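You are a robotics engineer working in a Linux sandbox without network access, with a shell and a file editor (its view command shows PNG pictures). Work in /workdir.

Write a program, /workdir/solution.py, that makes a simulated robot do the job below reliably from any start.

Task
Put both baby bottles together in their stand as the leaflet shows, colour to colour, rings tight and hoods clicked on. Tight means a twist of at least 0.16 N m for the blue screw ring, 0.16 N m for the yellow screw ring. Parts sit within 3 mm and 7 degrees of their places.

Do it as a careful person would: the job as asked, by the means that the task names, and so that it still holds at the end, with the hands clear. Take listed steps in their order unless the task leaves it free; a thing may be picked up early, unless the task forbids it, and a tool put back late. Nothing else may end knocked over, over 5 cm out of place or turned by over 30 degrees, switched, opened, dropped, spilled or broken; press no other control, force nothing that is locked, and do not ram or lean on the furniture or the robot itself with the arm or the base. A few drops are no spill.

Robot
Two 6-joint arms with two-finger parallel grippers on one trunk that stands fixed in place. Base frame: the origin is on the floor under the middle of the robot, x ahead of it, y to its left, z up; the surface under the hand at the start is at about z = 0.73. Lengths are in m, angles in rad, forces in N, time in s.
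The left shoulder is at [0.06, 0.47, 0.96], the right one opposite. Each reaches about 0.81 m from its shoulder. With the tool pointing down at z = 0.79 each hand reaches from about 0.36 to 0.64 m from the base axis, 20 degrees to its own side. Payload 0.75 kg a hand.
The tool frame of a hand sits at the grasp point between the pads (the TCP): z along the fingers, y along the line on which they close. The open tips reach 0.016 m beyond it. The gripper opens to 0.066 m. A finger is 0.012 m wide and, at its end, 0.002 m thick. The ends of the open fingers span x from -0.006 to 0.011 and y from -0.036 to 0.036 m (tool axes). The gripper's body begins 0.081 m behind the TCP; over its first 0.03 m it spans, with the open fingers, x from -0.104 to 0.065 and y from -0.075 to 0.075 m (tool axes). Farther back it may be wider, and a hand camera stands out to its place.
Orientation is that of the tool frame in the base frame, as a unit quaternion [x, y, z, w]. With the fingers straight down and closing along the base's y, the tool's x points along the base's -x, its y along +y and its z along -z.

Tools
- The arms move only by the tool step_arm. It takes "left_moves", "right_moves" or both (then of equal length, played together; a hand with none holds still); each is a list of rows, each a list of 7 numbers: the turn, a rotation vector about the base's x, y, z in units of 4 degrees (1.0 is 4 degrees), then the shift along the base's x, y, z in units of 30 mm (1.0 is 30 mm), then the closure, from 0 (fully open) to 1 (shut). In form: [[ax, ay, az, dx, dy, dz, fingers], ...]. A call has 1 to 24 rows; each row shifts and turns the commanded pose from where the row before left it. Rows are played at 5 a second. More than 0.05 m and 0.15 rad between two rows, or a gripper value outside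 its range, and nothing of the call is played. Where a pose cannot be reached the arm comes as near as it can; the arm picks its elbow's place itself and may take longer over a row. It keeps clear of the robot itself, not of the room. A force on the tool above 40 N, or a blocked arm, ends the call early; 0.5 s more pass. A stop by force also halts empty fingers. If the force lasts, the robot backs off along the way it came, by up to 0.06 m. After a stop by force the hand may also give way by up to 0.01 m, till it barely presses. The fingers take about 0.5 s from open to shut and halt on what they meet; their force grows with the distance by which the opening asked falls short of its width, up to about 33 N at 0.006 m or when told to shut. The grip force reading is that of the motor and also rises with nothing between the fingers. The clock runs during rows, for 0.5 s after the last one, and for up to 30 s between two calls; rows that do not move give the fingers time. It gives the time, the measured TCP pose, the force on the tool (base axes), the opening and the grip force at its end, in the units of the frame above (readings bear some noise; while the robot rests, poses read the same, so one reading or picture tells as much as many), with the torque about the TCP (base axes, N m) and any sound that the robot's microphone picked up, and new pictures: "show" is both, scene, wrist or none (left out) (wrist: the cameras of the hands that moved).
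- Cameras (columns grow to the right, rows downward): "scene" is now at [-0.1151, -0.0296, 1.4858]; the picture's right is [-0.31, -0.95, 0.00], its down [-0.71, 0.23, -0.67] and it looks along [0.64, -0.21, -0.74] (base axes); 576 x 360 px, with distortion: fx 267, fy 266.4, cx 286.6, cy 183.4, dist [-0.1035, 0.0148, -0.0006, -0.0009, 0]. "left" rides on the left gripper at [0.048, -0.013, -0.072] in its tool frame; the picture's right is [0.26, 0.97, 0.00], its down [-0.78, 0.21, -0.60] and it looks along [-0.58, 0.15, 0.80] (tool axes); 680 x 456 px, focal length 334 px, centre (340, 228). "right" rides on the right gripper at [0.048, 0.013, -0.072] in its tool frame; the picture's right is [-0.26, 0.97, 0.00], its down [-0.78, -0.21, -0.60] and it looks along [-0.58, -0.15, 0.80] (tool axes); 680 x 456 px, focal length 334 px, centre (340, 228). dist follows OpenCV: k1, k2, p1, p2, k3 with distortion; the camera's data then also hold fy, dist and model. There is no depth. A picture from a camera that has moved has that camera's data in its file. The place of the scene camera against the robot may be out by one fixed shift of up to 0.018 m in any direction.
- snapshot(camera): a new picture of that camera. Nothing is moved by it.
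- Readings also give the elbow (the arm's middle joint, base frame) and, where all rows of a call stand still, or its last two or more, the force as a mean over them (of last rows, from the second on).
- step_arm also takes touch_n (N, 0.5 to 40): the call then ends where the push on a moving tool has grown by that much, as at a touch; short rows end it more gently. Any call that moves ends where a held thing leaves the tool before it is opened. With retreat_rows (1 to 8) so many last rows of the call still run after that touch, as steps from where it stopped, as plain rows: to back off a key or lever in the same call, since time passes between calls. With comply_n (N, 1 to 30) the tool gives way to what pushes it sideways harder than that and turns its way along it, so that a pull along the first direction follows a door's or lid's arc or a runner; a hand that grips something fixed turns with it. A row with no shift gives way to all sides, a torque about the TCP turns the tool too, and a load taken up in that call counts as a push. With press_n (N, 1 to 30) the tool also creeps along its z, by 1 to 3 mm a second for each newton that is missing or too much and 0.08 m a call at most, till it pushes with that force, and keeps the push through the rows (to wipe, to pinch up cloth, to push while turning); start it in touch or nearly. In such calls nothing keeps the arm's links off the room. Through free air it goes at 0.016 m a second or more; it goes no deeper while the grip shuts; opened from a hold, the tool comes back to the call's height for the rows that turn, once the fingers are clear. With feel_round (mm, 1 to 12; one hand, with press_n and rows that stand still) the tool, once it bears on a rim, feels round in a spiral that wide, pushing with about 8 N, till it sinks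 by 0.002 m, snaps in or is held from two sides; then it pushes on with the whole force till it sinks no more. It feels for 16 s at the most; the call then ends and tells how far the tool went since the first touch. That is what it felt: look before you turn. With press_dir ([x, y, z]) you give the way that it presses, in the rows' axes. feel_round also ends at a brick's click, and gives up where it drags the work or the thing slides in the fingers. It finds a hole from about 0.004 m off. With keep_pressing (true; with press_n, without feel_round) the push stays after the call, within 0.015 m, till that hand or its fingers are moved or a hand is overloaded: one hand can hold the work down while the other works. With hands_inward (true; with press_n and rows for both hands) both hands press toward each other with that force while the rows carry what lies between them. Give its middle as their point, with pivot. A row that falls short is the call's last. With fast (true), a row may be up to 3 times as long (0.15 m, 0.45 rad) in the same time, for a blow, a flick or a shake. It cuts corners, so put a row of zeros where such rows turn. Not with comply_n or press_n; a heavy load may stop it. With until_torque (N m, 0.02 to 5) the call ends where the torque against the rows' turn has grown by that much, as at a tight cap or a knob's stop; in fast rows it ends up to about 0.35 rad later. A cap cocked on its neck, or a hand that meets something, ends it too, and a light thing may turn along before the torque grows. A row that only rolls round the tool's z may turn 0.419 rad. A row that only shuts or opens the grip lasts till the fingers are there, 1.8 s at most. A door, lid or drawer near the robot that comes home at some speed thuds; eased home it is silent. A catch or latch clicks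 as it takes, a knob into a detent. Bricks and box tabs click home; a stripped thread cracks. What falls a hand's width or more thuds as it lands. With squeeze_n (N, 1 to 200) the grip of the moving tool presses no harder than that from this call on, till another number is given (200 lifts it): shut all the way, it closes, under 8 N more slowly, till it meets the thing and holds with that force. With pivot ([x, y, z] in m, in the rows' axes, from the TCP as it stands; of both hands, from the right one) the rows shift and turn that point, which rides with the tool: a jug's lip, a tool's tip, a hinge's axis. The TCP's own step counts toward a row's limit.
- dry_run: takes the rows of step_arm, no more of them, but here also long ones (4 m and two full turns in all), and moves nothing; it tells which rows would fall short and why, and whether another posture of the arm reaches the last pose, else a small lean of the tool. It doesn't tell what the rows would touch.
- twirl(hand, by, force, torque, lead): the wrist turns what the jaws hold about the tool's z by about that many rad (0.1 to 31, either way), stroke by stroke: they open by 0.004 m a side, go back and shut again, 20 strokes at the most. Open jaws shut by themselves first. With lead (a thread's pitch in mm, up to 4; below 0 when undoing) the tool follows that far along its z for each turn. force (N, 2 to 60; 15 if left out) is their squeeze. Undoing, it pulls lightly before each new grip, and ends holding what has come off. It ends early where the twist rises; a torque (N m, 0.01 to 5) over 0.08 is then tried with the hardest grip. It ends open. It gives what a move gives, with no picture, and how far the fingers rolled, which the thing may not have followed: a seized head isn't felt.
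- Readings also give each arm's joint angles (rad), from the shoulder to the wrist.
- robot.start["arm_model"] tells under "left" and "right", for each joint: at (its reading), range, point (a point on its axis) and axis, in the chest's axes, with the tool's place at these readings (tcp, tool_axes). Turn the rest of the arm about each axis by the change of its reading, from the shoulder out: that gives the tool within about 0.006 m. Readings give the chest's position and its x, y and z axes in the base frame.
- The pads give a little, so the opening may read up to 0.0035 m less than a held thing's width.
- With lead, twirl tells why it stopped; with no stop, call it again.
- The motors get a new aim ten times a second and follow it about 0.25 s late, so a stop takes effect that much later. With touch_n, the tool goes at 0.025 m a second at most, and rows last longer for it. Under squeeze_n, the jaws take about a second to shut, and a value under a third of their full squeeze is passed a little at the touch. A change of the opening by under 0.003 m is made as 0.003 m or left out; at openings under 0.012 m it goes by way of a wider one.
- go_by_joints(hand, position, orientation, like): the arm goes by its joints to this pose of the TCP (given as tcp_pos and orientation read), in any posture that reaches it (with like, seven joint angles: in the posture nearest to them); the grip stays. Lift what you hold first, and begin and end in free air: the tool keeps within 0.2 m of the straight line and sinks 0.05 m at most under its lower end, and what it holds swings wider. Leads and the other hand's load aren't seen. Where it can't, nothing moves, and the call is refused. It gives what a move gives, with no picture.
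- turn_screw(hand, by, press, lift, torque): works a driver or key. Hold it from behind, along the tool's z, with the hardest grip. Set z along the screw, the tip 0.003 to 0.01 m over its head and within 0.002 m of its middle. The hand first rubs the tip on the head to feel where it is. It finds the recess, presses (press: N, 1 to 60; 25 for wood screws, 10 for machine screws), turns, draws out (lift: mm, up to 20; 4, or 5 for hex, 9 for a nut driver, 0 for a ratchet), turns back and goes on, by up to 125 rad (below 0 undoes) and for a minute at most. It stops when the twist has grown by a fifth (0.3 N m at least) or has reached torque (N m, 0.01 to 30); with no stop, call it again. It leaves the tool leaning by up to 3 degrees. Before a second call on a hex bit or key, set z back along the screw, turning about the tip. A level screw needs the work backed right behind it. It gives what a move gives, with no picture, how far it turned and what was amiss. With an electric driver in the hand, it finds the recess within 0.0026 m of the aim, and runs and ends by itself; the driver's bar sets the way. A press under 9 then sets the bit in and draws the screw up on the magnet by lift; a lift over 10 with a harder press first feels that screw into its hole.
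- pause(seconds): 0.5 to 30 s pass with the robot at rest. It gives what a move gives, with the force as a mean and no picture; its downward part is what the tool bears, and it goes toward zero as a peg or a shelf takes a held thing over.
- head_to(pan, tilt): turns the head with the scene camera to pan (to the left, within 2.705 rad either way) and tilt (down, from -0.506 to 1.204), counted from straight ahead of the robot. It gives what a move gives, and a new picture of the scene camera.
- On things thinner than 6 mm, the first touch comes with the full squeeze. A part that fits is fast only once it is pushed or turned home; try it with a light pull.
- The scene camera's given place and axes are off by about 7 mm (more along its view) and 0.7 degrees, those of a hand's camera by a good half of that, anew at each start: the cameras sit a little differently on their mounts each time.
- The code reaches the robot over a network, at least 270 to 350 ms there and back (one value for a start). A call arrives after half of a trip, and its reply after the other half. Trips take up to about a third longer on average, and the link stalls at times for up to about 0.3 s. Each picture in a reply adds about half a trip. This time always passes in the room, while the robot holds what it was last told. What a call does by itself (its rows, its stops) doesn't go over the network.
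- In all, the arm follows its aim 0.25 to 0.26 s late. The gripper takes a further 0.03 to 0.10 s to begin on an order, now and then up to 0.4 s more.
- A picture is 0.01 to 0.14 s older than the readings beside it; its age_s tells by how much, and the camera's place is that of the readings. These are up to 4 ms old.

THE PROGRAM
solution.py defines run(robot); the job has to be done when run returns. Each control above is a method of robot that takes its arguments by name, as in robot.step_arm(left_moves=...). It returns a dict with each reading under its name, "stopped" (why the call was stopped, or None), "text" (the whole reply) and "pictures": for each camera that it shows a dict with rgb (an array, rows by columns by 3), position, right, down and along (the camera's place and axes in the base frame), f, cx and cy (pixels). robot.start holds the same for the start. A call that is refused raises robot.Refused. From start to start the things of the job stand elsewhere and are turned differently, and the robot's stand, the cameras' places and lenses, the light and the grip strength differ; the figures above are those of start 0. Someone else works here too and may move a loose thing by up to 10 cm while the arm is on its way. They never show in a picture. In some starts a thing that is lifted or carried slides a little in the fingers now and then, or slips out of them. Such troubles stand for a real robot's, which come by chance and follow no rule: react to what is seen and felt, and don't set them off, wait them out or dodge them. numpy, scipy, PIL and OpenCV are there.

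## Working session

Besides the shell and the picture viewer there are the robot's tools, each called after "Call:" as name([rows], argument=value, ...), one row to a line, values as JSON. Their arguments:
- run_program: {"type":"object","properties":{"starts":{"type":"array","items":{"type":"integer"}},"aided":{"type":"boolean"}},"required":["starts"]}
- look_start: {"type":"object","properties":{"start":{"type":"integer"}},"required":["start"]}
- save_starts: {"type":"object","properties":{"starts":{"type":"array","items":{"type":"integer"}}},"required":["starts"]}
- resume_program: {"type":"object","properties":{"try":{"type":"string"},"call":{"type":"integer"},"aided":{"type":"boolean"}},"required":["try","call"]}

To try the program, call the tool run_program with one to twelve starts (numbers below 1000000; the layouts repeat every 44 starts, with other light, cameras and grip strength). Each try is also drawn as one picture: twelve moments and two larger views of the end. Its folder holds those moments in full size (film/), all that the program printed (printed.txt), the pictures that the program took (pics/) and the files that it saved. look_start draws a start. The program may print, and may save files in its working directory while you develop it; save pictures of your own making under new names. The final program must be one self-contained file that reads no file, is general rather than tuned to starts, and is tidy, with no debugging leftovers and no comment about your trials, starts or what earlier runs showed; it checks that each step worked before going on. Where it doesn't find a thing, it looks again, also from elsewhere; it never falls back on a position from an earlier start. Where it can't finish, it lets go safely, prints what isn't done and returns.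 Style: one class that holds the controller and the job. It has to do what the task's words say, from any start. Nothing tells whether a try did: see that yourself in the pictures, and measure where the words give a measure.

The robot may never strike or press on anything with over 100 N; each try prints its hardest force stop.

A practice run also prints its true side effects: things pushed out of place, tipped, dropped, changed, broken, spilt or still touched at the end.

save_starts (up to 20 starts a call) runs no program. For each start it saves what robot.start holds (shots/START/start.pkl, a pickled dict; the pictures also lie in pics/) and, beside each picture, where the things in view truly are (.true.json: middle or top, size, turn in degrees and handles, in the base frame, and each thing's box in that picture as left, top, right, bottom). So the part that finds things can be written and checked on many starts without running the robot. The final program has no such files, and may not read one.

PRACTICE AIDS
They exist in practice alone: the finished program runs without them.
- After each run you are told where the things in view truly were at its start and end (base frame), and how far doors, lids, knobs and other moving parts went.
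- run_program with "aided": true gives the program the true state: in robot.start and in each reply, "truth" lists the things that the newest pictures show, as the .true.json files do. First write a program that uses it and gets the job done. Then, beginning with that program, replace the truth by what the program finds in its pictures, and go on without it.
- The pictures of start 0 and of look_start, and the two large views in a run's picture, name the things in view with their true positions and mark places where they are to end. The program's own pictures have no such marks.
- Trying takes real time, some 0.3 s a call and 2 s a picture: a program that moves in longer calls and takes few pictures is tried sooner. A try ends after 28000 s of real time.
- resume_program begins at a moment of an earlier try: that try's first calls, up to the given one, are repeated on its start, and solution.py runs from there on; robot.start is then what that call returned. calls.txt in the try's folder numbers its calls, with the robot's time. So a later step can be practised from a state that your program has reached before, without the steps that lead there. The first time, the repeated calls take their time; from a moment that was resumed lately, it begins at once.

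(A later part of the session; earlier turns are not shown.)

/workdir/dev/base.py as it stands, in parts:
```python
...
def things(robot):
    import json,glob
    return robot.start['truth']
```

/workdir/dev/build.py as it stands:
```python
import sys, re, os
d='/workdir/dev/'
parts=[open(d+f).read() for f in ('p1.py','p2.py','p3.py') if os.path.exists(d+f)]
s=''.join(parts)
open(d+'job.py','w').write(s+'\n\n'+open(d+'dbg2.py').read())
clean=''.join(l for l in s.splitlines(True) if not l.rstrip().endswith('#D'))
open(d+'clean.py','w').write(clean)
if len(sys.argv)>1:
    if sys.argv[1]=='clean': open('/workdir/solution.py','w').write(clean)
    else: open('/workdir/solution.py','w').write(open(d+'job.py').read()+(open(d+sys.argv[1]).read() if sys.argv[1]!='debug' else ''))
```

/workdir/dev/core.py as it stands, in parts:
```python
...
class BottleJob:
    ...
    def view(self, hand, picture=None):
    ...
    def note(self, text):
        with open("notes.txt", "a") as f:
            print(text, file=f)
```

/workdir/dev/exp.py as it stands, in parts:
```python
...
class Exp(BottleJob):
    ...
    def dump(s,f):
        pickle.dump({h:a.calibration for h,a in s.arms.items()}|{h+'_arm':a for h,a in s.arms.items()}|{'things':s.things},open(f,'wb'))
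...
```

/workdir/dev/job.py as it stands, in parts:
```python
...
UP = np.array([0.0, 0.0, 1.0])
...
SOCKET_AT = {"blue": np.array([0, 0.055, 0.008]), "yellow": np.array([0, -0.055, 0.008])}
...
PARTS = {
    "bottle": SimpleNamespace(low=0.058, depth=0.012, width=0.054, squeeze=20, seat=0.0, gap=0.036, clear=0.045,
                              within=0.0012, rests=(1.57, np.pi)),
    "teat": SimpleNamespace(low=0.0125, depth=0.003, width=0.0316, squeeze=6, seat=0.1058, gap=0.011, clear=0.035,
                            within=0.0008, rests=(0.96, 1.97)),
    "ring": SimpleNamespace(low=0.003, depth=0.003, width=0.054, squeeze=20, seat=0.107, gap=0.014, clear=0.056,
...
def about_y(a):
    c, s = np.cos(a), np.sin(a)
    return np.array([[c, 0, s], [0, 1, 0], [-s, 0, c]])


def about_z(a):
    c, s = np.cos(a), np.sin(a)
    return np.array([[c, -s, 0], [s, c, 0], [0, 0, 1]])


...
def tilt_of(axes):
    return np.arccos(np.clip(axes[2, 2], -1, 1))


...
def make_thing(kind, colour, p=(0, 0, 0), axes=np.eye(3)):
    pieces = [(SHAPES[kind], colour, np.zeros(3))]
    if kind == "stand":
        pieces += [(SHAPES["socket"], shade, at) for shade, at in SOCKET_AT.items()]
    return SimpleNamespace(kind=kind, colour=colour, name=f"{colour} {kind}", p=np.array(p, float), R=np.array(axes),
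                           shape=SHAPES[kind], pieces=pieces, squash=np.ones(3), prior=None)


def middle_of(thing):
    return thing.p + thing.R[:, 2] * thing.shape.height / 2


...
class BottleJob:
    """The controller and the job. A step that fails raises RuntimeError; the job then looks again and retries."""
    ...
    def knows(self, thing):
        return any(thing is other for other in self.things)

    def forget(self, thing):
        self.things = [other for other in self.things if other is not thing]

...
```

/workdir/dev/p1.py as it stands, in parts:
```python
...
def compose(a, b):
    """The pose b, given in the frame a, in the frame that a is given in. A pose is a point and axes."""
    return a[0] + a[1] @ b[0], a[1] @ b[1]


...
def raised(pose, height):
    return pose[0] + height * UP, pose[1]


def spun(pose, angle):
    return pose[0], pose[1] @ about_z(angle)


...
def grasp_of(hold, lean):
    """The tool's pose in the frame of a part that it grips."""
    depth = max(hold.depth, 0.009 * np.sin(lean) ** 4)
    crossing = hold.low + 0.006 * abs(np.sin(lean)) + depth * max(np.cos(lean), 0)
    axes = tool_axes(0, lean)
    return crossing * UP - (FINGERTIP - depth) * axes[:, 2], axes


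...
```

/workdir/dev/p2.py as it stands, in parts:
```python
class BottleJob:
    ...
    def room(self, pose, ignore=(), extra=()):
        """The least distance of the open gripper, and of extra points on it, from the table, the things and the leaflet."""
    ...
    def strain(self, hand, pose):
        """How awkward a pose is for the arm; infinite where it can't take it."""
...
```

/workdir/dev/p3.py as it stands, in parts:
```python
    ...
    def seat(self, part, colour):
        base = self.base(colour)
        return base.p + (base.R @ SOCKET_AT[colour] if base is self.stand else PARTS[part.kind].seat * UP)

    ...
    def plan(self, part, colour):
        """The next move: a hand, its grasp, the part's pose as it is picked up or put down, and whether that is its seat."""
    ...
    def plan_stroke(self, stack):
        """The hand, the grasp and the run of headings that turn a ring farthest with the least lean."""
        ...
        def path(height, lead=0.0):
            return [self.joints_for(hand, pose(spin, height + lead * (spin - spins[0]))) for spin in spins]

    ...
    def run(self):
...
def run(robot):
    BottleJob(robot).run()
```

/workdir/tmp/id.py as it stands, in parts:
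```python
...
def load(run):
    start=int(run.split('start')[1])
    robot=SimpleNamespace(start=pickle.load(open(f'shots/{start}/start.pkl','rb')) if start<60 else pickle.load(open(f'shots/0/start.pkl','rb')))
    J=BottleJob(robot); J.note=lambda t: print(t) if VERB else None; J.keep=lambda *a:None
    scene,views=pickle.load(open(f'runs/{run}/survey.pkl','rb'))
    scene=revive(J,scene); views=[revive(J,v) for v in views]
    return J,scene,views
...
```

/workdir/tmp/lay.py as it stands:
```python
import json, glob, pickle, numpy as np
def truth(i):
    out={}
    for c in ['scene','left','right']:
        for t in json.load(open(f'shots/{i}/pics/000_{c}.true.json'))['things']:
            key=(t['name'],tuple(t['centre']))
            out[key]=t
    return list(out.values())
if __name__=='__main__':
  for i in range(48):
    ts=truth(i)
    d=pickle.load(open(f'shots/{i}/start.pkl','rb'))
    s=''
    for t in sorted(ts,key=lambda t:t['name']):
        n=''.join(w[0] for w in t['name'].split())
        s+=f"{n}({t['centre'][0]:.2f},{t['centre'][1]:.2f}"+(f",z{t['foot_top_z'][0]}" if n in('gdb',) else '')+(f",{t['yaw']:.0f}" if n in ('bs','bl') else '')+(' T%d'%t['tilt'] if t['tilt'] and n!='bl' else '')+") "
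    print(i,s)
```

```bash
cd /workdir; cat > dev/dbg2.py <<'EOF'
import pickle, time, os, copy
np.set_printoptions(linewidth=200, suppress=True, legacy="1.25")
TRUE_NAME={'bottle':'baby bottle','ring':'screw ring','hood':'bottle hood','teat':'bottle teat','stand':'bottle stand','board':'draining board'}
def _note(self, text):
    with open("notes.txt", "a") as f: print(text, file=f)
def _log(self, hand):
    self.calls = getattr(self, "calls", 0) + 1
    r = self.reading
    if r["stopped"] or "heard" in r["text"]:
        self.note(f"   ! t={r['t']} call {self.calls} {r['stopped']} {[l for l in r['text'].splitlines() if l.startswith('heard')]}")
def _keep(self, view, rgb):
    if view.hand is None: self.calls = getattr(self, "calls", 0) + 1
    view.png = cv2.imencode(".png", rgb, [cv2.IMWRITE_PNG_COMPRESSION, 1])[1]
    view.truth = self.reading.get("truth"); view.t = self.reading.get("t"); view.call = self.calls
    self.truth = view.truth
def _slim(v): return SimpleNamespace(**{k: x for k, x in vars(v).items() if k not in ("image", "maps")})
def _dump_survey(self, scene, views):
    pickle.dump((_slim(scene), [_slim(v) for v in views]), open("survey.pkl", "wb"))
    if getattr(self, "only_survey", False): raise SystemExit
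def _true(self, kind, colour, p):
    c = [x for x in self.truth or [] if x['name'].endswith(TRUE_NAME[kind]) and (kind in ('teat','stand','board') or x['name'].startswith(colour))]
    return min(c, key=lambda x: np.linalg.norm(np.array(x['centre']) - p)) if c else None
def _true_offset(self, part, colour):
    a = _true(self, part.kind, part.colour, middle_of(part))
    b = _true(self, 'stand' if part.kind == 'bottle' else 'bottle', colour, part.p)
    if not (a and b): return ''
    at = about_z(np.radians(b['yaw'])) @ SOCKET_AT[colour] if part.kind == 'bottle' else 0
    return f"TRUE d {np.round((np.array(a['centre']) - b['centre'] - at)[:2] * 1000, 1)} z {a['foot_top_z'][0]} tilt {a['tilt']} mine z {part.p[2]:.4f}"
def _true_ring(self, colour):
    a, b, s = _true(self, 'ring', colour, 0), _true(self, 'bottle', colour, 0), _true(self, 'stand', colour, 0)
    return f"TRUE z {a['foot_top_z'][0]} rel {(a['yaw'] - b['yaw']) % 360:.0f} bottle {b['yaw']} {b['centre']} stand yaw {s and s['yaw']}" if a and b else ''
def _sketch(self, view, tag, part=None):
    os.makedirs("dbg", exist_ok=True)
    state = {k: v for k, v in vars(self).items() if k in ("things", "arms", "stand", "stacks", "loose", "board")}
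    pickle.dump((_slim(view), state), open(f"dbg/{view.call:04d}_{tag}.pkl", "wb"))
def _checkpoint(self, steps):
    if hasattr(self, "resume_steps"):
        del steps[:len(steps) - self.__dict__.pop("resume_steps")]
    self.calls = getattr(self, "calls", 0)
    self.note(f"== {steps[0][0]}  call {self.calls} t={self.reading['t']} cpu {time.process_time():.0f}")
    os.makedirs("dbg", exist_ok=True)
    pickle.dump({k: v for k, v in vars(self).items() if k not in ("robot", "reading")} | {"resume_steps": len(steps)}, open(f"dbg/cp_{self.calls}.pkl", "wb"))
    if len(steps) <= getattr(self, "stop_at", 0): raise SystemExit
for _n in ("note", "log", "keep", "dump_survey", "true_offset", "true_ring", "sketch", "checkpoint"):
    setattr(BottleJob, _n, globals()["_" + _n])
def resume(robot, path, stop_at=0):
    J = BottleJob(robot); J.__dict__.update(pickle.load(open(path, "rb"))); J.stop_at = stop_at
    try: J.run()
    except SystemExit: pass
EOF
python3 dev/build.py
cat > tmp/plan.py <<'EOF'
import sys; sys.path.insert(0,'dev'); sys.path.insert(0,'tmp')
from job import *
from lay import truth
robot=SimpleNamespace(start=pickle.load(open('shots/0/start.pkl','rb')))
def world(i):
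    J=BottleJob(robot); J.note=lambda t:None
    ts=truth(i); used=[]
    def find(kind,colour):
        for x in ts:
            if x['name'].endswith(TRUE_NAME[kind]) and (kind in('teat','stand','board') or x['name'].startswith(colour)) and not any(u['name']==x['name'] and np.linalg.norm(np.subtract(u['centre'],x['centre']))<.01 for u in used):
                used.append(x); return x
    for t in [J.board,J.stand]+J.loose:
        x=find(t.kind,t.colour)
        if x is None: continue
        t.p=np.r_[x['centre'][:2],x['foot_top_z'][0]]
        if t.kind in('stand','board'): t.R=about_z(np.radians(x['yaw']))
        elif x['tilt']>5:
            t.R=about_z(-np.pi/2 if x['tilt']<40 else 0)@about_y(np.radians(x['tilt'])); t.p=np.array(x['centre'])-t.R[:,2]*t.shape.height/2
        J.things.append(t)
    J.loose=[t for t in J.loose if J.knows(t)]
    return J
if __name__=='__main__':
  for i in eval(sys.argv[1]):
    J=world(i); s=f'{i}: '; t0=time.process_time()
    for kind in PARTS:
        for colour in SOCKET_AT:
            side=J.stand.R@SOCKET_AT[colour]
            parts=[p for p in J.loose if p.kind==kind and p.colour in(colour,'tan')]
            if not parts:
                part=make_thing(kind,colour); s+=f'{kind[0]}? '
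            else:
                part=max(parts,key=lambda p:p.p@side); s+=kind[0]+':'
                try:
                    for leg in range(4):
                        hand,grasp,(part.p,part.R),_=J.plan(part,colour)
                        J.arms[hand].load,J.arms[hand].grasp=part,grasp
                        _,_,frame,seated=J.plan(part,colour); J.arms[hand].load=None
                        s+=f"{hand[0].upper()}{np.pi-tilt_of(grasp[1]):.1f}"+('' if seated else '>')
                        part.p,part.R=frame
                        if seated: break
                except RuntimeError as e: s+='FAIL'
                s+=' '; J.loose=[p for p in J.loose if p is not part]
            if kind=='bottle':
                part.p,part.R=J.seat(part,colour),np.eye(3); J.stacks[colour]=part; J.forget(part); J.things.append(part)
            else: J.forget(part); J.stacks[colour].pieces.append((part.shape,part.colour,PARTS[kind].seat*UP))
            if kind=='ring':
                try:
                    h,g,sp=J.plan_stroke(J.stacks[colour]); s+=f"[{h[0].upper()}{np.pi-tilt_of(g[1]):.1f}x{len(sp)}] "
                except RuntimeError: s+='[FAIL] '
    print(s,f'{time.process_time()-t0:.0f}s',flush=True)
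EOF
(python3 tmp/plan.py "range(0,22)" > tmp/pa.txt 2>&1 &) ; python3 tmp/plan.py "range(22,44)" > tmp/pb.txt 2>&1; sleep 20; cat tmp/pa.txt tmp/pb.txt
```

```text
0: b:R0.2 b:R0.0 t:FAIL t:R0.4 r:R0.0 [R0.0x37] r:R0.0 [R0.0x37] h:R0.4 h:R0.0  6s
1: b:R0.0>L0.6 b:R0.6 t:L0.6 t:R0.2 r:R0.4 [R0.4x13] r:L0.2 [R0.0x37] h:L0.6 h:R0.2  12s
2: b:R0.6 b:R0.2 t:R0.4 t:R0.2 r:R0.4 [R0.4x13] r:L0.2 [R0.0x37] h:L0.6 h:R0.2  2s
3: b:R0.4 b:R0.2 t:R0.4 t:L0.4 r:R0.4 [R0.4x13] r:L0.2 [R0.0x37] h:L0.6 h:R0.2  2s
4: b:L0.6 b:R0.2 t:FAIL t:R0.4 r:R0.4 [R0.4x13] r:L0.2 [R0.0x37] h:L0.6 h:R0.2  6s
5: b:L0.6 b:R0.2 t:R0.4 t:L0.4 r:R0.4 [R0.4x13] r:L0.2 [R0.0x37] h:L0.6 h:R0.2  2s
6: b:L0.6 b:R0.0 t:L0.6 t:R0.0 r:R0.2 [R0.0x37] r:FAIL [R0.0x37] h:R0.4 h:R0.6  10s
7: b:L0.6 b:R0.2 t:FAIL t:L0.2 r:R0.4 [R0.4x13] r:L0.6 [R0.0x37] h:L0.6 h:R0.2  8s
8: b:L0.6 b:R0.2 t:R0.6 t:L0.4 r:R0.4 [R0.4x13] r:L0.2 [R0.0x37] h:L0.6 h:R0.2  6s
9: b:L0.6 b:R0.2 t:R0.6 t:R0.4 r:R0.6 [R0.6x8] r:L0.4 [R0.2x19] h:L0.0>R0.6 h:R0.4  8s
10: b:L0.6 b:R0.2 t:R0.6 t:R0.2 r:R0.6 [R0.6x8] r:L0.4 [R0.2x19] h:L0.0>R0.6 h:R0.4  7s
11: b:L0.6 b:R0.0 t:FAIL t:L0.4 r:R0.4 [R0.3x21] r:L0.4 [R0.0x37] h:R0.6 h:R0.0  6s
12: b:R0.0 b:R0.0 t:R0.0 t:R0.0 r:R0.0 [R0.0x37] r:R0.2 [R0.0x37] h:R0.6 h:R0.6  4s
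13: b:L0.6 b:R0.0 t:FAIL t:R0.4 r:R0.2 [R0.0x37] r:R0.0 [R0.0x37] h:L0.0>R0.2 h:R0.0  12s
14: b:L0.6 b:R0.2 t:L0.6 t:R0.6 r:R0.4 [R0.4x13] r:L0.2 [R0.0x37] h:L0.6 h:R0.4  4s
15: b:R0.4 b:R0.0 t:R0.4 t:R0.4 r:R0.0 [R0.0x37] r:R0.0 [R0.0x37] h:R0.6 h:R0.0  8s
16: b:L0.6 b:R0.2 t:FAIL t:L0.2 r:R0.4 [R0.4x13] r:L0.2 [R0.0x37] h:L0.6 h:R0.2  6s
17: b:L0.0>R0.4 b:R0.2 t:L0.2>R0.4 t:R0.4 r:R0.4 [R0.4x13] r:L0.6 [R0.0x37] h:R0.6 h:FAIL  12s
18: b:L0.6 b:R0.0 t:L0.6 t:R0.2 r:R0.4 [R0.4x13] r:L0.2 [R0.0x37] h:L0.6 h:R0.2  2s
19: b:R0.4 b:R0.2 t:L0.6 t:R0.2 r:R0.4 [R0.4x13] r:L0.2 [R0.0x37] h:L0.6 h:R0.2  5s
20: b:L0.6 b:R0.0 t:R0.4 t:R0.4 r:R0.2 [R0.0x37] r:FAIL [R0.0x37] h:L0.6 h:R0.0  6s
21: b:L0.6 b:R0.2 t:R0.4 t:R0.4 r:R0.4 [R0.4x13] r:L0.2 [R0.0x37] h:L0.6 h:R0.2  2s
22: b:L0.6 b:R0.2 t:L0.6 t:R0.2 r:R0.4 [R0.4x13] r:R0.4 [R0.0x37] h:L0.6 h:R0.4  6s
23: b:R0.2 b:R0.0 t:R0.0 t:R0.2 r:FAIL [R0.0x37] r:FAIL [R0.0x37] h:R0.4 h:R0.0  9s
24: b:R0.4 b:R0.0 t:R0.4 t:R0.0 r:R0.2 [R0.0x37] r:R0.4 [R0.0x37] h:R0.6 h:R0.0  2s
25: b:L0.6 b:R0.2 t:FAIL t:R0.2 r:R0.4 [R0.4x13] r:L0.2 [R0.0x37] h:L0.6 h:R0.2  6s
26: b:L0.6 b:R0.2 t:R0.4 t:L0.2 r:R0.4 [R0.4x13] r:R0.2 [R0.0x37] h:L0.6 h:R0.2  2s
27: b:R0.4 b:L0.4 t:R0.4 t:L0.2 r:R0.4 [R0.4x13] r:R0.2 [R0.0x37] h:L0.6 h:R0.2  4s
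28: b:R0.4 b:R0.0 t:L0.4>R0.4 t:R0.0 r:R0.4 [R0.3x21] r:L0.4 [R0.0x37] h:R0.6 h:R0.0  8s
29: b:L0.6 b:R0.2 t:R0.4 t:R0.2 r:FAIL [R0.4x13] r:L0.2 [R0.0x37] h:L0.6 h:R0.2  6s
30: b:R0.4 b:R0.4 t:R0.2 t:R0.0 r:R0.2 [R0.0x37] r:L0.4 [R0.0x37] h:L0.0>R0.2 h:R0.0  9s
31: b:L0.6 b:R0.2 t:R0.4 t:R0.2 r:R0.4 [R0.4x13] r:R0.2 [R0.0x37] h:L0.6 h:R0.2  2s
32: b:L0.6 b:R0.0 t:L0.6 t:L0.4 r:R0.4 [R0.4x13] r:FAIL [R0.0x37] h:L0.6 h:R0.2  6s
33: b:L0.6 b:R0.2 t:R0.4 t:L0.4 r:R0.4 [R0.4x13] r:L0.2 [R0.0x37] h:L0.6 h:R0.2  2s
34: b:L0.6>R0.0 b:R0.0 t:R0.2 t:R0.4 r:R0.0 [R0.0x37] r:R0.2 [R0.0x37] h:FAIL h:R0.0  8s
35: b:L0.6 b:R0.2 t:R0.4 t:R0.2 r:R0.4 [R0.4x13] r:L0.2 [R0.0x37] h:L0.6 h:R0.2  2s
36: b:L0.0>R0.2 b:R0.2 t:FAIL t:L0.4 r:R0.4 [R0.3x21] r:L0.6 [R0.0x37] h:R0.6 h:R0.0  9s
37: b:L0.6 b:R0.2 t:FAIL t:R0.2 r:R0.4 [R0.4x13] r:L0.2 [R0.0x37] h:L0.6 h:R0.4  6s
38: b:L0.2>R0.4 b:R0.0 t:FAIL t:R0.2 r:R0.4 [R0.4x13] r:L0.6 [R0.0x37] h:R0.6 h:R0.2  8s
39: b:L0.6 b:R0.2 t:R0.4 t:L0.4 r:R0.4 [R0.4x13] r:L0.2 [R0.0x37] h:R0.6 h:R0.2  4s
40: b:L0.6 b:R0.2 t:L0.6 t:L0.4 r:R0.4 [R0.4x13] r:L0.2 [R0.0x37] h:L0.6 h:R0.6  4s
41: b:R0.4 b:R0.0 t:FAIL t:R0.2 r:R0.2 [R0.0x37] r:R0.0 [R0.0x37] h:R0.4 h:R0.0  6s
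42: b:L0.4 b:R0.0 t:FAIL t:L0.4 r:R0.4 [R0.3x21] r:L0.2 [L0.0x37] h:L0.4 h:R0.0  7s
43: b:R0.4 b:R0.2 t:R0.4 t:L0.2 r:FAIL [R0.4x13] r:R0.2 [R0.0x37] h:L0.6 h:R0.2  6s
```

```bash
cd /workdir; cat > tmp/plan2.py <<'EOF'
from plan import *
for i,kind in ((0,'teat'),(4,'teat'),(7,'teat'),(11,'teat'),(13,'teat'),(16,'teat'),(25,'teat'),(36,'teat'),(37,'teat'),(38,'teat'),(42,'teat'),(6,'ring'),(20,'ring'),(23,'ring'),(29,'ring'),(32,'ring'),(43,'ring'),(17,'hood'),(34,'hood')):
    J=world(i)
    for k in PARTS:
        if k==kind: break
        for colour in SOCKET_AT:
            c=[p for p in J.loose if p.kind==k and p.colour in(colour,'tan')]
            part=c[0] if c else make_thing(k,colour); J.loose=[p for p in J.loose if p is not part]; J.forget(part)
            if k=='bottle': part.p,part.R=J.seat(part,colour),np.eye(3); J.stacks[colour]=part; J.things.append(part)
            else: J.stacks[colour].pieces.append((part.shape,part.colour,PARTS[k].seat*UP))
    for part in [p for p in J.loose if p.kind==kind]:
        res=[]
        for hand in J.arms:
            for lean in np.arange(-12,13)*.1:
                g=grasp_of(PARTS[kind],lean)
                for spin in np.arange(72)*np.pi/36:
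                    pose=compose(spun((part.p,part.R),spin),g)
                    if J.strain(hand,pose)<9 and J.strain(hand,raised(pose,.085))<9:
                        res.append((round(min(J.room(raised(pose,h),[part]) for h in(0,.025))*1000,1),hand,round(lean,1),round(np.degrees(spin))))
        res.sort(reverse=True)
        if res[0][0]<12: print(i,part.name,np.round(part.p[:2],3),'rel stand',np.round(part.p-J.stand.p,3)[:2],res[:3])
EOF
python3 tmp/plan2.py
```

```text
0 tan teat [ 0.551 -0.147] rel stand [0.101 0.018] [(-13.9, 'right', -0.1, 235), (-13.9, 'right', -0.1, 170), (-14.0, 'right', -0.1, 165)]
4 tan teat [0.54  0.024] rel stand [0.09  0.039] [(2.1, 'left', 1.0, 265), (2.1, 'left', 0.6, 265), (2.1, 'left', -0.6, 85)]
7 tan teat [0.545 0.024] rel stand [0.095 0.039] [(2.4, 'left', 0.9, 265), (2.4, 'left', 0.8, 265), (2.4, 'left', 0.7, 265)]
11 tan teat [ 0.548 -0.06 ] rel stand [0.098 0.005] [(-12.2, 'right', 0.5, 350), (-13.3, 'right', 0.5, 25), (-13.4, 'right', 0.8, 340)]
13 tan teat [ 0.304 -0.075] rel stand [-0.096 -0.01 ] [(4.5, 'right', 0.9, 355), (4.5, 'right', 0.9, 20), (4.5, 'right', 0.9, 15)]
13 tan teat [ 0.495 -0.089] rel stand [ 0.095 -0.024] [(5.2, 'right', 0.4, 130), (4.9, 'right', 0.5, 130), (4.7, 'right', 0.6, 130)]
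16 tan teat [ 0.565 -0.019] rel stand [ 0.115 -0.004] [(-9.0, 'right', 1.1, 85), (-9.7, 'right', 1.0, 85), (-10.3, 'right', 0.9, 85)]
25 tan teat [ 0.548 -0.044] rel stand [ 0.098 -0.029] [(-6.8, 'right', 1.0, 95), (-6.8, 'right', 0.6, 95), (-6.8, 'right', -0.6, 275)]
36 tan teat [ 0.37  -0.068] rel stand [-0.08  -0.003] [(4.5, 'right', 0.9, 5), (4.5, 'right', 0.8, 5), (4.5, 'right', 0.7, 5)]
37 tan teat [0.566 0.002] rel stand [0.116 0.017] [(-7.1, 'left', -0.9, 100), (-7.3, 'left', -0.8, 100), (-7.4, 'left', -0.9, 105)]
38 tan teat [ 0.599 -0.067] rel stand [ 0.099 -0.002] [(-12.5, 'right', 0.5, 15), (-13.4, 'right', 0.8, 20), (-13.4, 'right', 0.5, 10)]
42 tan teat [0.513 0.009] rel stand [0.113 0.024] [(-0.9, 'left', 1.0, 260), (-1.0, 'left', 0.6, 260), (-1.0, 'left', -0.6, 80)]
6 yellow ring [ 0.501 -0.07 ] rel stand [ 0.101 -0.005] [(-8.1, 'right', -0.7, 300), (-8.4, 'right', -0.6, 300), (-9.5, 'right', 0.3, 120)]
20 yellow ring [ 0.504 -0.064] rel stand [0.104 0.001] [(-11.2, 'right', 0.6, 120), (-12.1, 'right', -0.6, 300), (-12.4, 'right', -0.5, 295)]
23 blue ring [ 0.503 -0.14 ] rel stand [ 0.103 -0.025] [(1.8, 'right', 0.7, 130), (1.8, 'right', -0.6, 310), (0.8, 'right', -0.5, 320)]
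23 yellow ring [ 0.497 -0.056] rel stand [0.097 0.059] [(0.8, 'left', -0.5, 115), (-2.0, 'left', 0.5, 300), (-2.0, 'left', 0.5, 295)]
29 blue ring [ 0.354 -0.048] rel stand [-0.096 -0.033] [(3.9, 'right', -0.6, 210), (3.0, 'right', -0.6, 205), (2.6, 'right', 0.9, 15)]
32 yellow ring [ 0.544 -0.013] rel stand [0.094 0.002] [(-14.3, 'right', 0.7, 20), (-14.6, 'right', 0.4, 25), (-15.2, 'left', 1.0, 335)]
43 blue ring [ 0.549 -0.065] rel stand [ 0.099 -0.05 ] [(4.5, 'right', 1.0, 95), (4.4, 'right', 0.9, 95), (4.3, 'right', 0.8, 100)]
17 yellow hood [ 0.609 -0.105] rel stand [ 0.109 -0.04 ] [(0.0, 'right', 0.9, 85), (0.0, 'right', 0.8, 85), (0.0, 'right', -0.8, 265)]
34 blue hood [ 0.553 -0.082] rel stand [0.103 0.083] [(4.1, 'right', 0.8, 335), (4.1, 'right', -0.8, 155), (3.6, 'right', 0.9, 335)]
```

```bash
cd /workdir; ls runs/030_start13/film runs/028_start13/film runs/029_start13/film; python3 -c "
import cv2
print(cv2.imread('runs/029_start13/film.png').shape)"
```

```text
runs/028_start13/film:
00_386s.png
01_407s.png
02_407s.png
03_429s.png
04_429s.png
05_453s.png
06_453s.png
07_478s.png
08_478s.png
09_504s.png
10_504s.png
11_525s.png

runs/029_start13/film:
00_0s.png
01_13s.png
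02_27s.png
03_41s.png
04_52s.png
05_62s.png
06_80s.png
07_92s.png
08_105s.png
09_118s.png
10_135s.png
11_150s.png

runs/030_start13/film:
00_386s.png
01_407s.png
02_429s.png
03_429s.png
04_453s.png
05_478s.png
06_504s.png
07_531s.png
08_559s.png
09_559s.png
10_589s.png
11_615s.png
(1000, 1280, 3)
```

```bash
cd /workdir; python3 - <<'EOF'
import sys; sys.path.insert(0,'tmp')
from lay import truth
for i in (0,1,2,5,13,42):
    for t in truth(i):
        if 'stand' in t['name'] or 'board' in t['name']: print(i,t)
EOF
```

```text
0 {'name': 'green draining board', 'centre': [0.42, -0.165, 0.735], 'size': [0.56, 0.3, 0.01], 'yaw': -90.0, 'tilt': 0, 'foot_top_z': [0.73, 0.74], 'box': [240, 0, 680, 266]}
0 {'name': 'bottle stand', 'centre': [0.45, -0.165, 0.759], 'size': [0.2, 0.09, 0.038], 'yaw': -90.0, 'tilt': 0, 'foot_top_z': [0.74, 0.778], 'box': [445, 89, 657, 207]}
1 {'name': 'bottle stand', 'centre': [0.45, -0.015, 0.759], 'size': [0.2, 0.09, 0.038], 'yaw': -90.0, 'tilt': 0, 'foot_top_z': [0.74, 0.778], 'box': [452, 15, 680, 147]}
1 {'name': 'green draining board', 'centre': [0.42, -0.015, 0.735], 'size': [0.56, 0.3, 0.01], 'yaw': -90.0, 'tilt': 0, 'foot_top_z': [0.73, 0.74], 'box': [211, 0, 680, 243]}
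2 {'name': 'bottle stand', 'centre': [0.45, -0.015, 0.759], 'size': [0.2, 0.09, 0.038], 'yaw': -90.0, 'tilt': 0, 'foot_top_z': [0.74, 0.778], 'box': [479, 36, 680, 147]}
2 {'name': 'green draining board', 'centre': [0.42, -0.015, 0.735], 'size': [0.56, 0.3, 0.01], 'yaw': -90.0, 'tilt': 0, 'foot_top_z': [0.73, 0.74], 'box': [296, 0, 680, 218]}
5 {'name': 'bottle stand', 'centre': [0.45, -0.015, 0.759], 'size': [0.2, 0.09, 0.038], 'yaw': -90.0, 'tilt': 0, 'foot_top_z': [0.74, 0.778], 'box': [348, 116, 517, 205]}
5 {'name': 'green draining board', 'centre': [0.42, -0.015, 0.735], 'size': [0.56, 0.3, 0.01], 'yaw': -90.0, 'tilt': 0, 'foot_top_z': [0.73, 0.74], 'box': [163, 0, 680, 253]}
13 {'name': 'bottle stand', 'centre': [0.4, -0.065, 0.759], 'size': [0.2, 0.09, 0.038], 'yaw': -90.0, 'tilt': 0, 'foot_top_z': [0.74, 0.778], 'box': [499, 16, 680, 147]}
13 {'name': 'green draining board', 'centre': [0.37, -0.065, 0.735], 'size': [0.56, 0.3, 0.01], 'yaw': -90.0, 'tilt': 0, 'foot_top_z': [0.73, 0.74], 'box': [307, 0, 680, 229]}
42 {'name': 'bottle stand', 'centre': [0.4, -0.015, 0.759], 'size': [0.2, 0.09, 0.038], 'yaw': -90.0, 'tilt': 0, 'foot_top_z': [0.74, 0.778], 'box': [366, 97, 538, 199]}
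42 {'name': 'green draining board', 'centre': [0.37, -0.015, 0.735], 'size': [0.56, 0.3, 0.01], 'yaw': -90.0, 'tilt': 0, 'foot_top_z': [0.73, 0.74], 'box': [182, 0, 680, 259]}
```

```bash
cd /workdir; sed -i "s/t.R=about_z(np.radians(x\['yaw'\]))/t.R=about_z(np.radians(x['yaw']+90))/" tmp/plan.py; sed -i "s/about_z(np.radians(b\['yaw'\]))/about_z(np.radians(b['yaw'] + 90))/" dev/dbg2.py; python3 dev/build.py
(python3 tmp/plan.py "range(0,22)" > tmp/pa.txt 2>&1 &) ; python3 tmp/plan.py "range(22,44)" > tmp/pb.txt 2>&1; sleep 10; cat tmp/pa.txt tmp/pb.txt; python3 tmp/plan2.py
```

```text
0: b:R0.2 b:R0.0 t:R0.2 t:R0.2 r:R0.0 [R0.0x37] r:R0.0 [R0.0x37] h:R0.4 h:R0.0  2s
1: b:R0.4 b:R0.4 t:L0.6 t:R0.2 r:R0.4 [L0.2x27] r:R0.4 [R0.0x37] h:L0.2 h:R0.2  3s
2: b:R0.6 b:R0.0 t:L0.2 t:R0.2 r:R0.4 [L0.2x27] r:L0.0>R0.2 [R0.0x37] h:L0.2 h:R0.2  6s
3: b:L0.2 b:R0.0 t:L0.2 t:R0.2 r:R0.4 [L0.2x27] r:L0.0>R0.2 [R0.0x37] h:L0.2 h:R0.2  5s
4: b:L0.2 b:R0.2 t:L0.2 t:L1.0 r:L0.2 [L0.2x27] r:R0.4 [R0.0x37] h:L0.2 h:R0.2  6s
5: b:L0.4 b:R0.0 t:L0.4 t:R0.2 r:R0.4 [L0.2x27] r:L0.0>R0.2 [R0.0x37] h:L0.2 h:R0.2  5s
6: b:L0.2 b:R0.0 t:R0.4 t:L0.4>R0.0 r:R0.2 [R0.1x31] r:R0.2 [R0.0x37] h:L0.2 h:R0.2  5s
7: b:L0.2 b:R0.0 t:L0.2 t:L0.8 r:R0.4 [L0.2x27] r:R0.2 [R0.0x37] h:L0.2 h:R0.2  5s
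8: b:L0.2 b:R0.0 t:L0.2 t:R0.6 r:L0.2 [L0.2x27] r:L0.0>R0.2 [R0.0x37] h:L0.2 h:R0.2  7s
9: b:L0.2 b:R0.2 t:L0.4 t:R0.2 r:R0.2>L0.4 [L0.4x19] r:R0.4 [R0.2x19] h:L0.4 h:R0.2  4s
10: b:L0.4 b:R0.2 t:L0.4 t:R0.2 r:R0.0>L0.4 [L0.4x19] r:L0.0>R0.2 [R0.2x19] h:L0.4 h:R0.4  8s
11: b:L0.4 b:R0.0 t:R0.4 t:FAIL r:R0.4 [R0.3x21] r:L0.0>R0.0 [R0.0x37] h:L0.4 h:R0.0  9s
12: b:R0.0 b:R0.0 t:R0.0 t:R0.0 r:R0.0 [R0.0x37] r:R0.2 [R0.0x37] h:L0.4>R0.0 h:R0.2  5s
13: b:L0.2 b:R0.0 t:L0.4 t:R0.0 r:R0.2 [R0.1x31] r:R0.0 [R0.0x37] h:L0.2 h:R0.0  2s
14: b:L0.2 b:R0.2 t:L0.4 t:R0.6 r:R0.4 [L0.2x27] r:R0.4 [R0.0x37] h:L0.2 h:R0.2  5s
15: b:R0.4 b:R0.0 t:R0.0 t:R0.2 r:R0.0 [R0.0x37] r:R0.0 [R0.0x37] h:L0.4 h:R0.0  2s
16: b:L0.2 b:R0.2 t:L0.2 t:FAIL r:R0.4 [L0.2x27] r:L0.2>R0.2 [R0.0x37] h:L0.4 h:R0.2  9s
17: b:L0.4 b:R0.2 t:L0.6 t:R0.2 r:R0.4 [R0.4x13] r:L0.2>R0.2 [R0.0x37] h:R0.4 h:FAIL  7s
22: b:L0.2 b:R0.0 t:L0.2 t:R0.2 r:L0.2 [L0.2x27] r:R0.2 [R0.0x37] h:L0.2 h:R0.6  4s
23: b:R0.2 b:R0.0 t:R0.2 t:R0.0 r:R0.0 [R0.0x37] r:R0.4 [R0.0x37] h:L0.4 h:R0.0  2s
24: b:R0.4 b:R0.0 t:R0.4 t:R0.0 r:R0.2 [R0.0x37] r:R0.2 [R0.0x37] h:L0.6 h:R0.0  2s
25: b:L0.2 b:R0.2 t:R1.0 t:R0.2 r:R0.4 [L0.2x27] r:L0.0>R0.2 [R0.0x37] h:L0.2 h:R0.2  11s
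26: b:L0.2 b:R0.0 t:L0.2 t:R0.2 r:R0.4 [L0.2x27] r:R0.4 [R0.0x37] h:L0.2 h:R0.2  2s
27: b:R0.4 b:L0.6 t:L0.2 t:R0.2 r:R0.4 [L0.2x27] r:R0.2 [R0.0x37] h:L0.2 h:R0.2  3s
28: b:R0.4 b:R0.0 t:L0.6 t:R0.0 r:R0.4 [R0.3x21] r:R0.6 [R0.0x37] h:L0.4 h:R0.0  3s
29: b:L0.4 b:R0.0 t:R0.6 t:R0.2 r:L0.4 [L0.2x27] r:R0.6 [R0.0x37] h:L0.2 h:R0.2  2s
30: b:L0.2 b:R0.4 t:R0.2 t:R0.0 r:R0.2 [R0.1x31] r:L0.0>R0.0 [R0.0x37] h:L0.2 h:R0.0  5s
31: b:L0.2 b:R0.0 t:L0.2 t:R0.2 r:R0.4 [L0.2x27] r:R0.4 [R0.0x37] h:L0.4 h:R0.2  2s
32: b:L0.2 b:R0.0 t:L0.2 t:R0.4 r:R0.4 [L0.2x27] r:FAIL [R0.0x37] h:L0.2 h:R0.2  5s
33: b:L0.2 b:R0.2 t:L0.2 t:R0.2 r:R0.4 [L0.2x27] r:R0.4 [R0.0x37] h:L0.2 h:R0.2  2s
34: b:L0.6>R0.0 b:R0.0 t:L0.4>R0.0 t:R0.0 r:R0.2 [R0.0x37] r:R0.2 [R0.0x37] h:FAIL h:R0.0  9s
35: b:L0.2 b:R0.0 t:L0.4 t:R0.2 r:R0.4 [L0.2x27] r:R0.4 [R0.0x37] h:L0.2 h:R0.2  2s
36: b:L0.4 b:R0.2 t:L0.4 t:R0.4 r:R0.4 [R0.3x21] r:L0.6>R0.0 [R0.0x37] h:L0.4 h:R0.0  7s
37: b:L0.2 b:R0.0 t:FAIL t:R0.2 r:R0.4 [L0.2x27] r:R0.2 [R0.0x37] h:L0.2 h:R0.2  4s
38: b:L0.4 b:R0.2 t:FAIL t:R0.2 r:R0.4 [R0.4x13] r:L0.2>R0.2 [R0.0x37] h:R0.6 h:R0.2  7s
39: b:L0.2 b:R0.0 t:L0.2 t:R0.2 r:R0.4 [L0.2x27] r:R0.6 [R0.0x37] h:R0.6 h:R0.2  2s
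40: b:L0.2 b:R0.0 t:L0.2 t:R0.2 r:R0.4 [L0.2x27] r:R0.4 [R0.0x37] h:L0.2 h:R0.2  2s
41: b:R0.4 b:R0.0 t:FAIL t:R0.2 r:R0.2 [R0.0x37] r:R0.0 [R0.0x37] h:R0.4 h:R0.0  5s
42: b:L0.0 b:R0.0 t:L0.6 t:R0.0 r:R0.4 [L0.0x37] r:L0.4 [R0.0x37] h:L0.0 h:R0.0  4s
43: b:L0.2 b:R0.0 t:L0.2 t:R0.2 r:R0.8 [L0.2x27] r:R0.2 [R0.0x37] h:L0.2 h:R0.2  5s
4 tan teat [0.54  0.024] rel stand [0.09  0.039] [(10.1, 'left', 0.9, 265), (9.5, 'left', 0.8, 265), (8.8, 'left', 0.9, 270)]
11 tan teat [ 0.548 -0.06 ] rel stand [0.098 0.005] [(5.8, 'right', 0.9, 100), (5.8, 'right', 0.7, 100), (5.8, 'right', -0.7, 280)]
16 tan teat [ 0.565 -0.019] rel stand [ 0.115 -0.004] [(8.3, 'right', 0.9, 85), (8.3, 'right', 0.8, 85), (8.3, 'right', -0.8, 265)]
37 tan teat [0.566 0.002] rel stand [0.116 0.017] [(6.3, 'left', 0.9, 280), (5.6, 'left', 0.8, 280), (5.6, 'left', -0.8, 100)]
38 tan teat [ 0.599 -0.067] rel stand [ 0.099 -0.002] [(-12.1, 'right', 0.5, 60), (-12.7, 'right', 0.9, 80), (-12.7, 'right', -0.5, 240)]
32 yellow ring [ 0.544 -0.013] rel stand [0.094 0.002] [(-6.7, 'right', 0.9, 90), (-7.3, 'right', 0.7, 90), (-7.3, 'right', -0.7, 270)]
17 yellow hood [ 0.609 -0.105] rel stand [ 0.109 -0.04 ] [(10.1, 'right', 0.9, 85), (7.9, 'right', 0.8, 85), (5.3, 'right', -0.8, 265)]
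```

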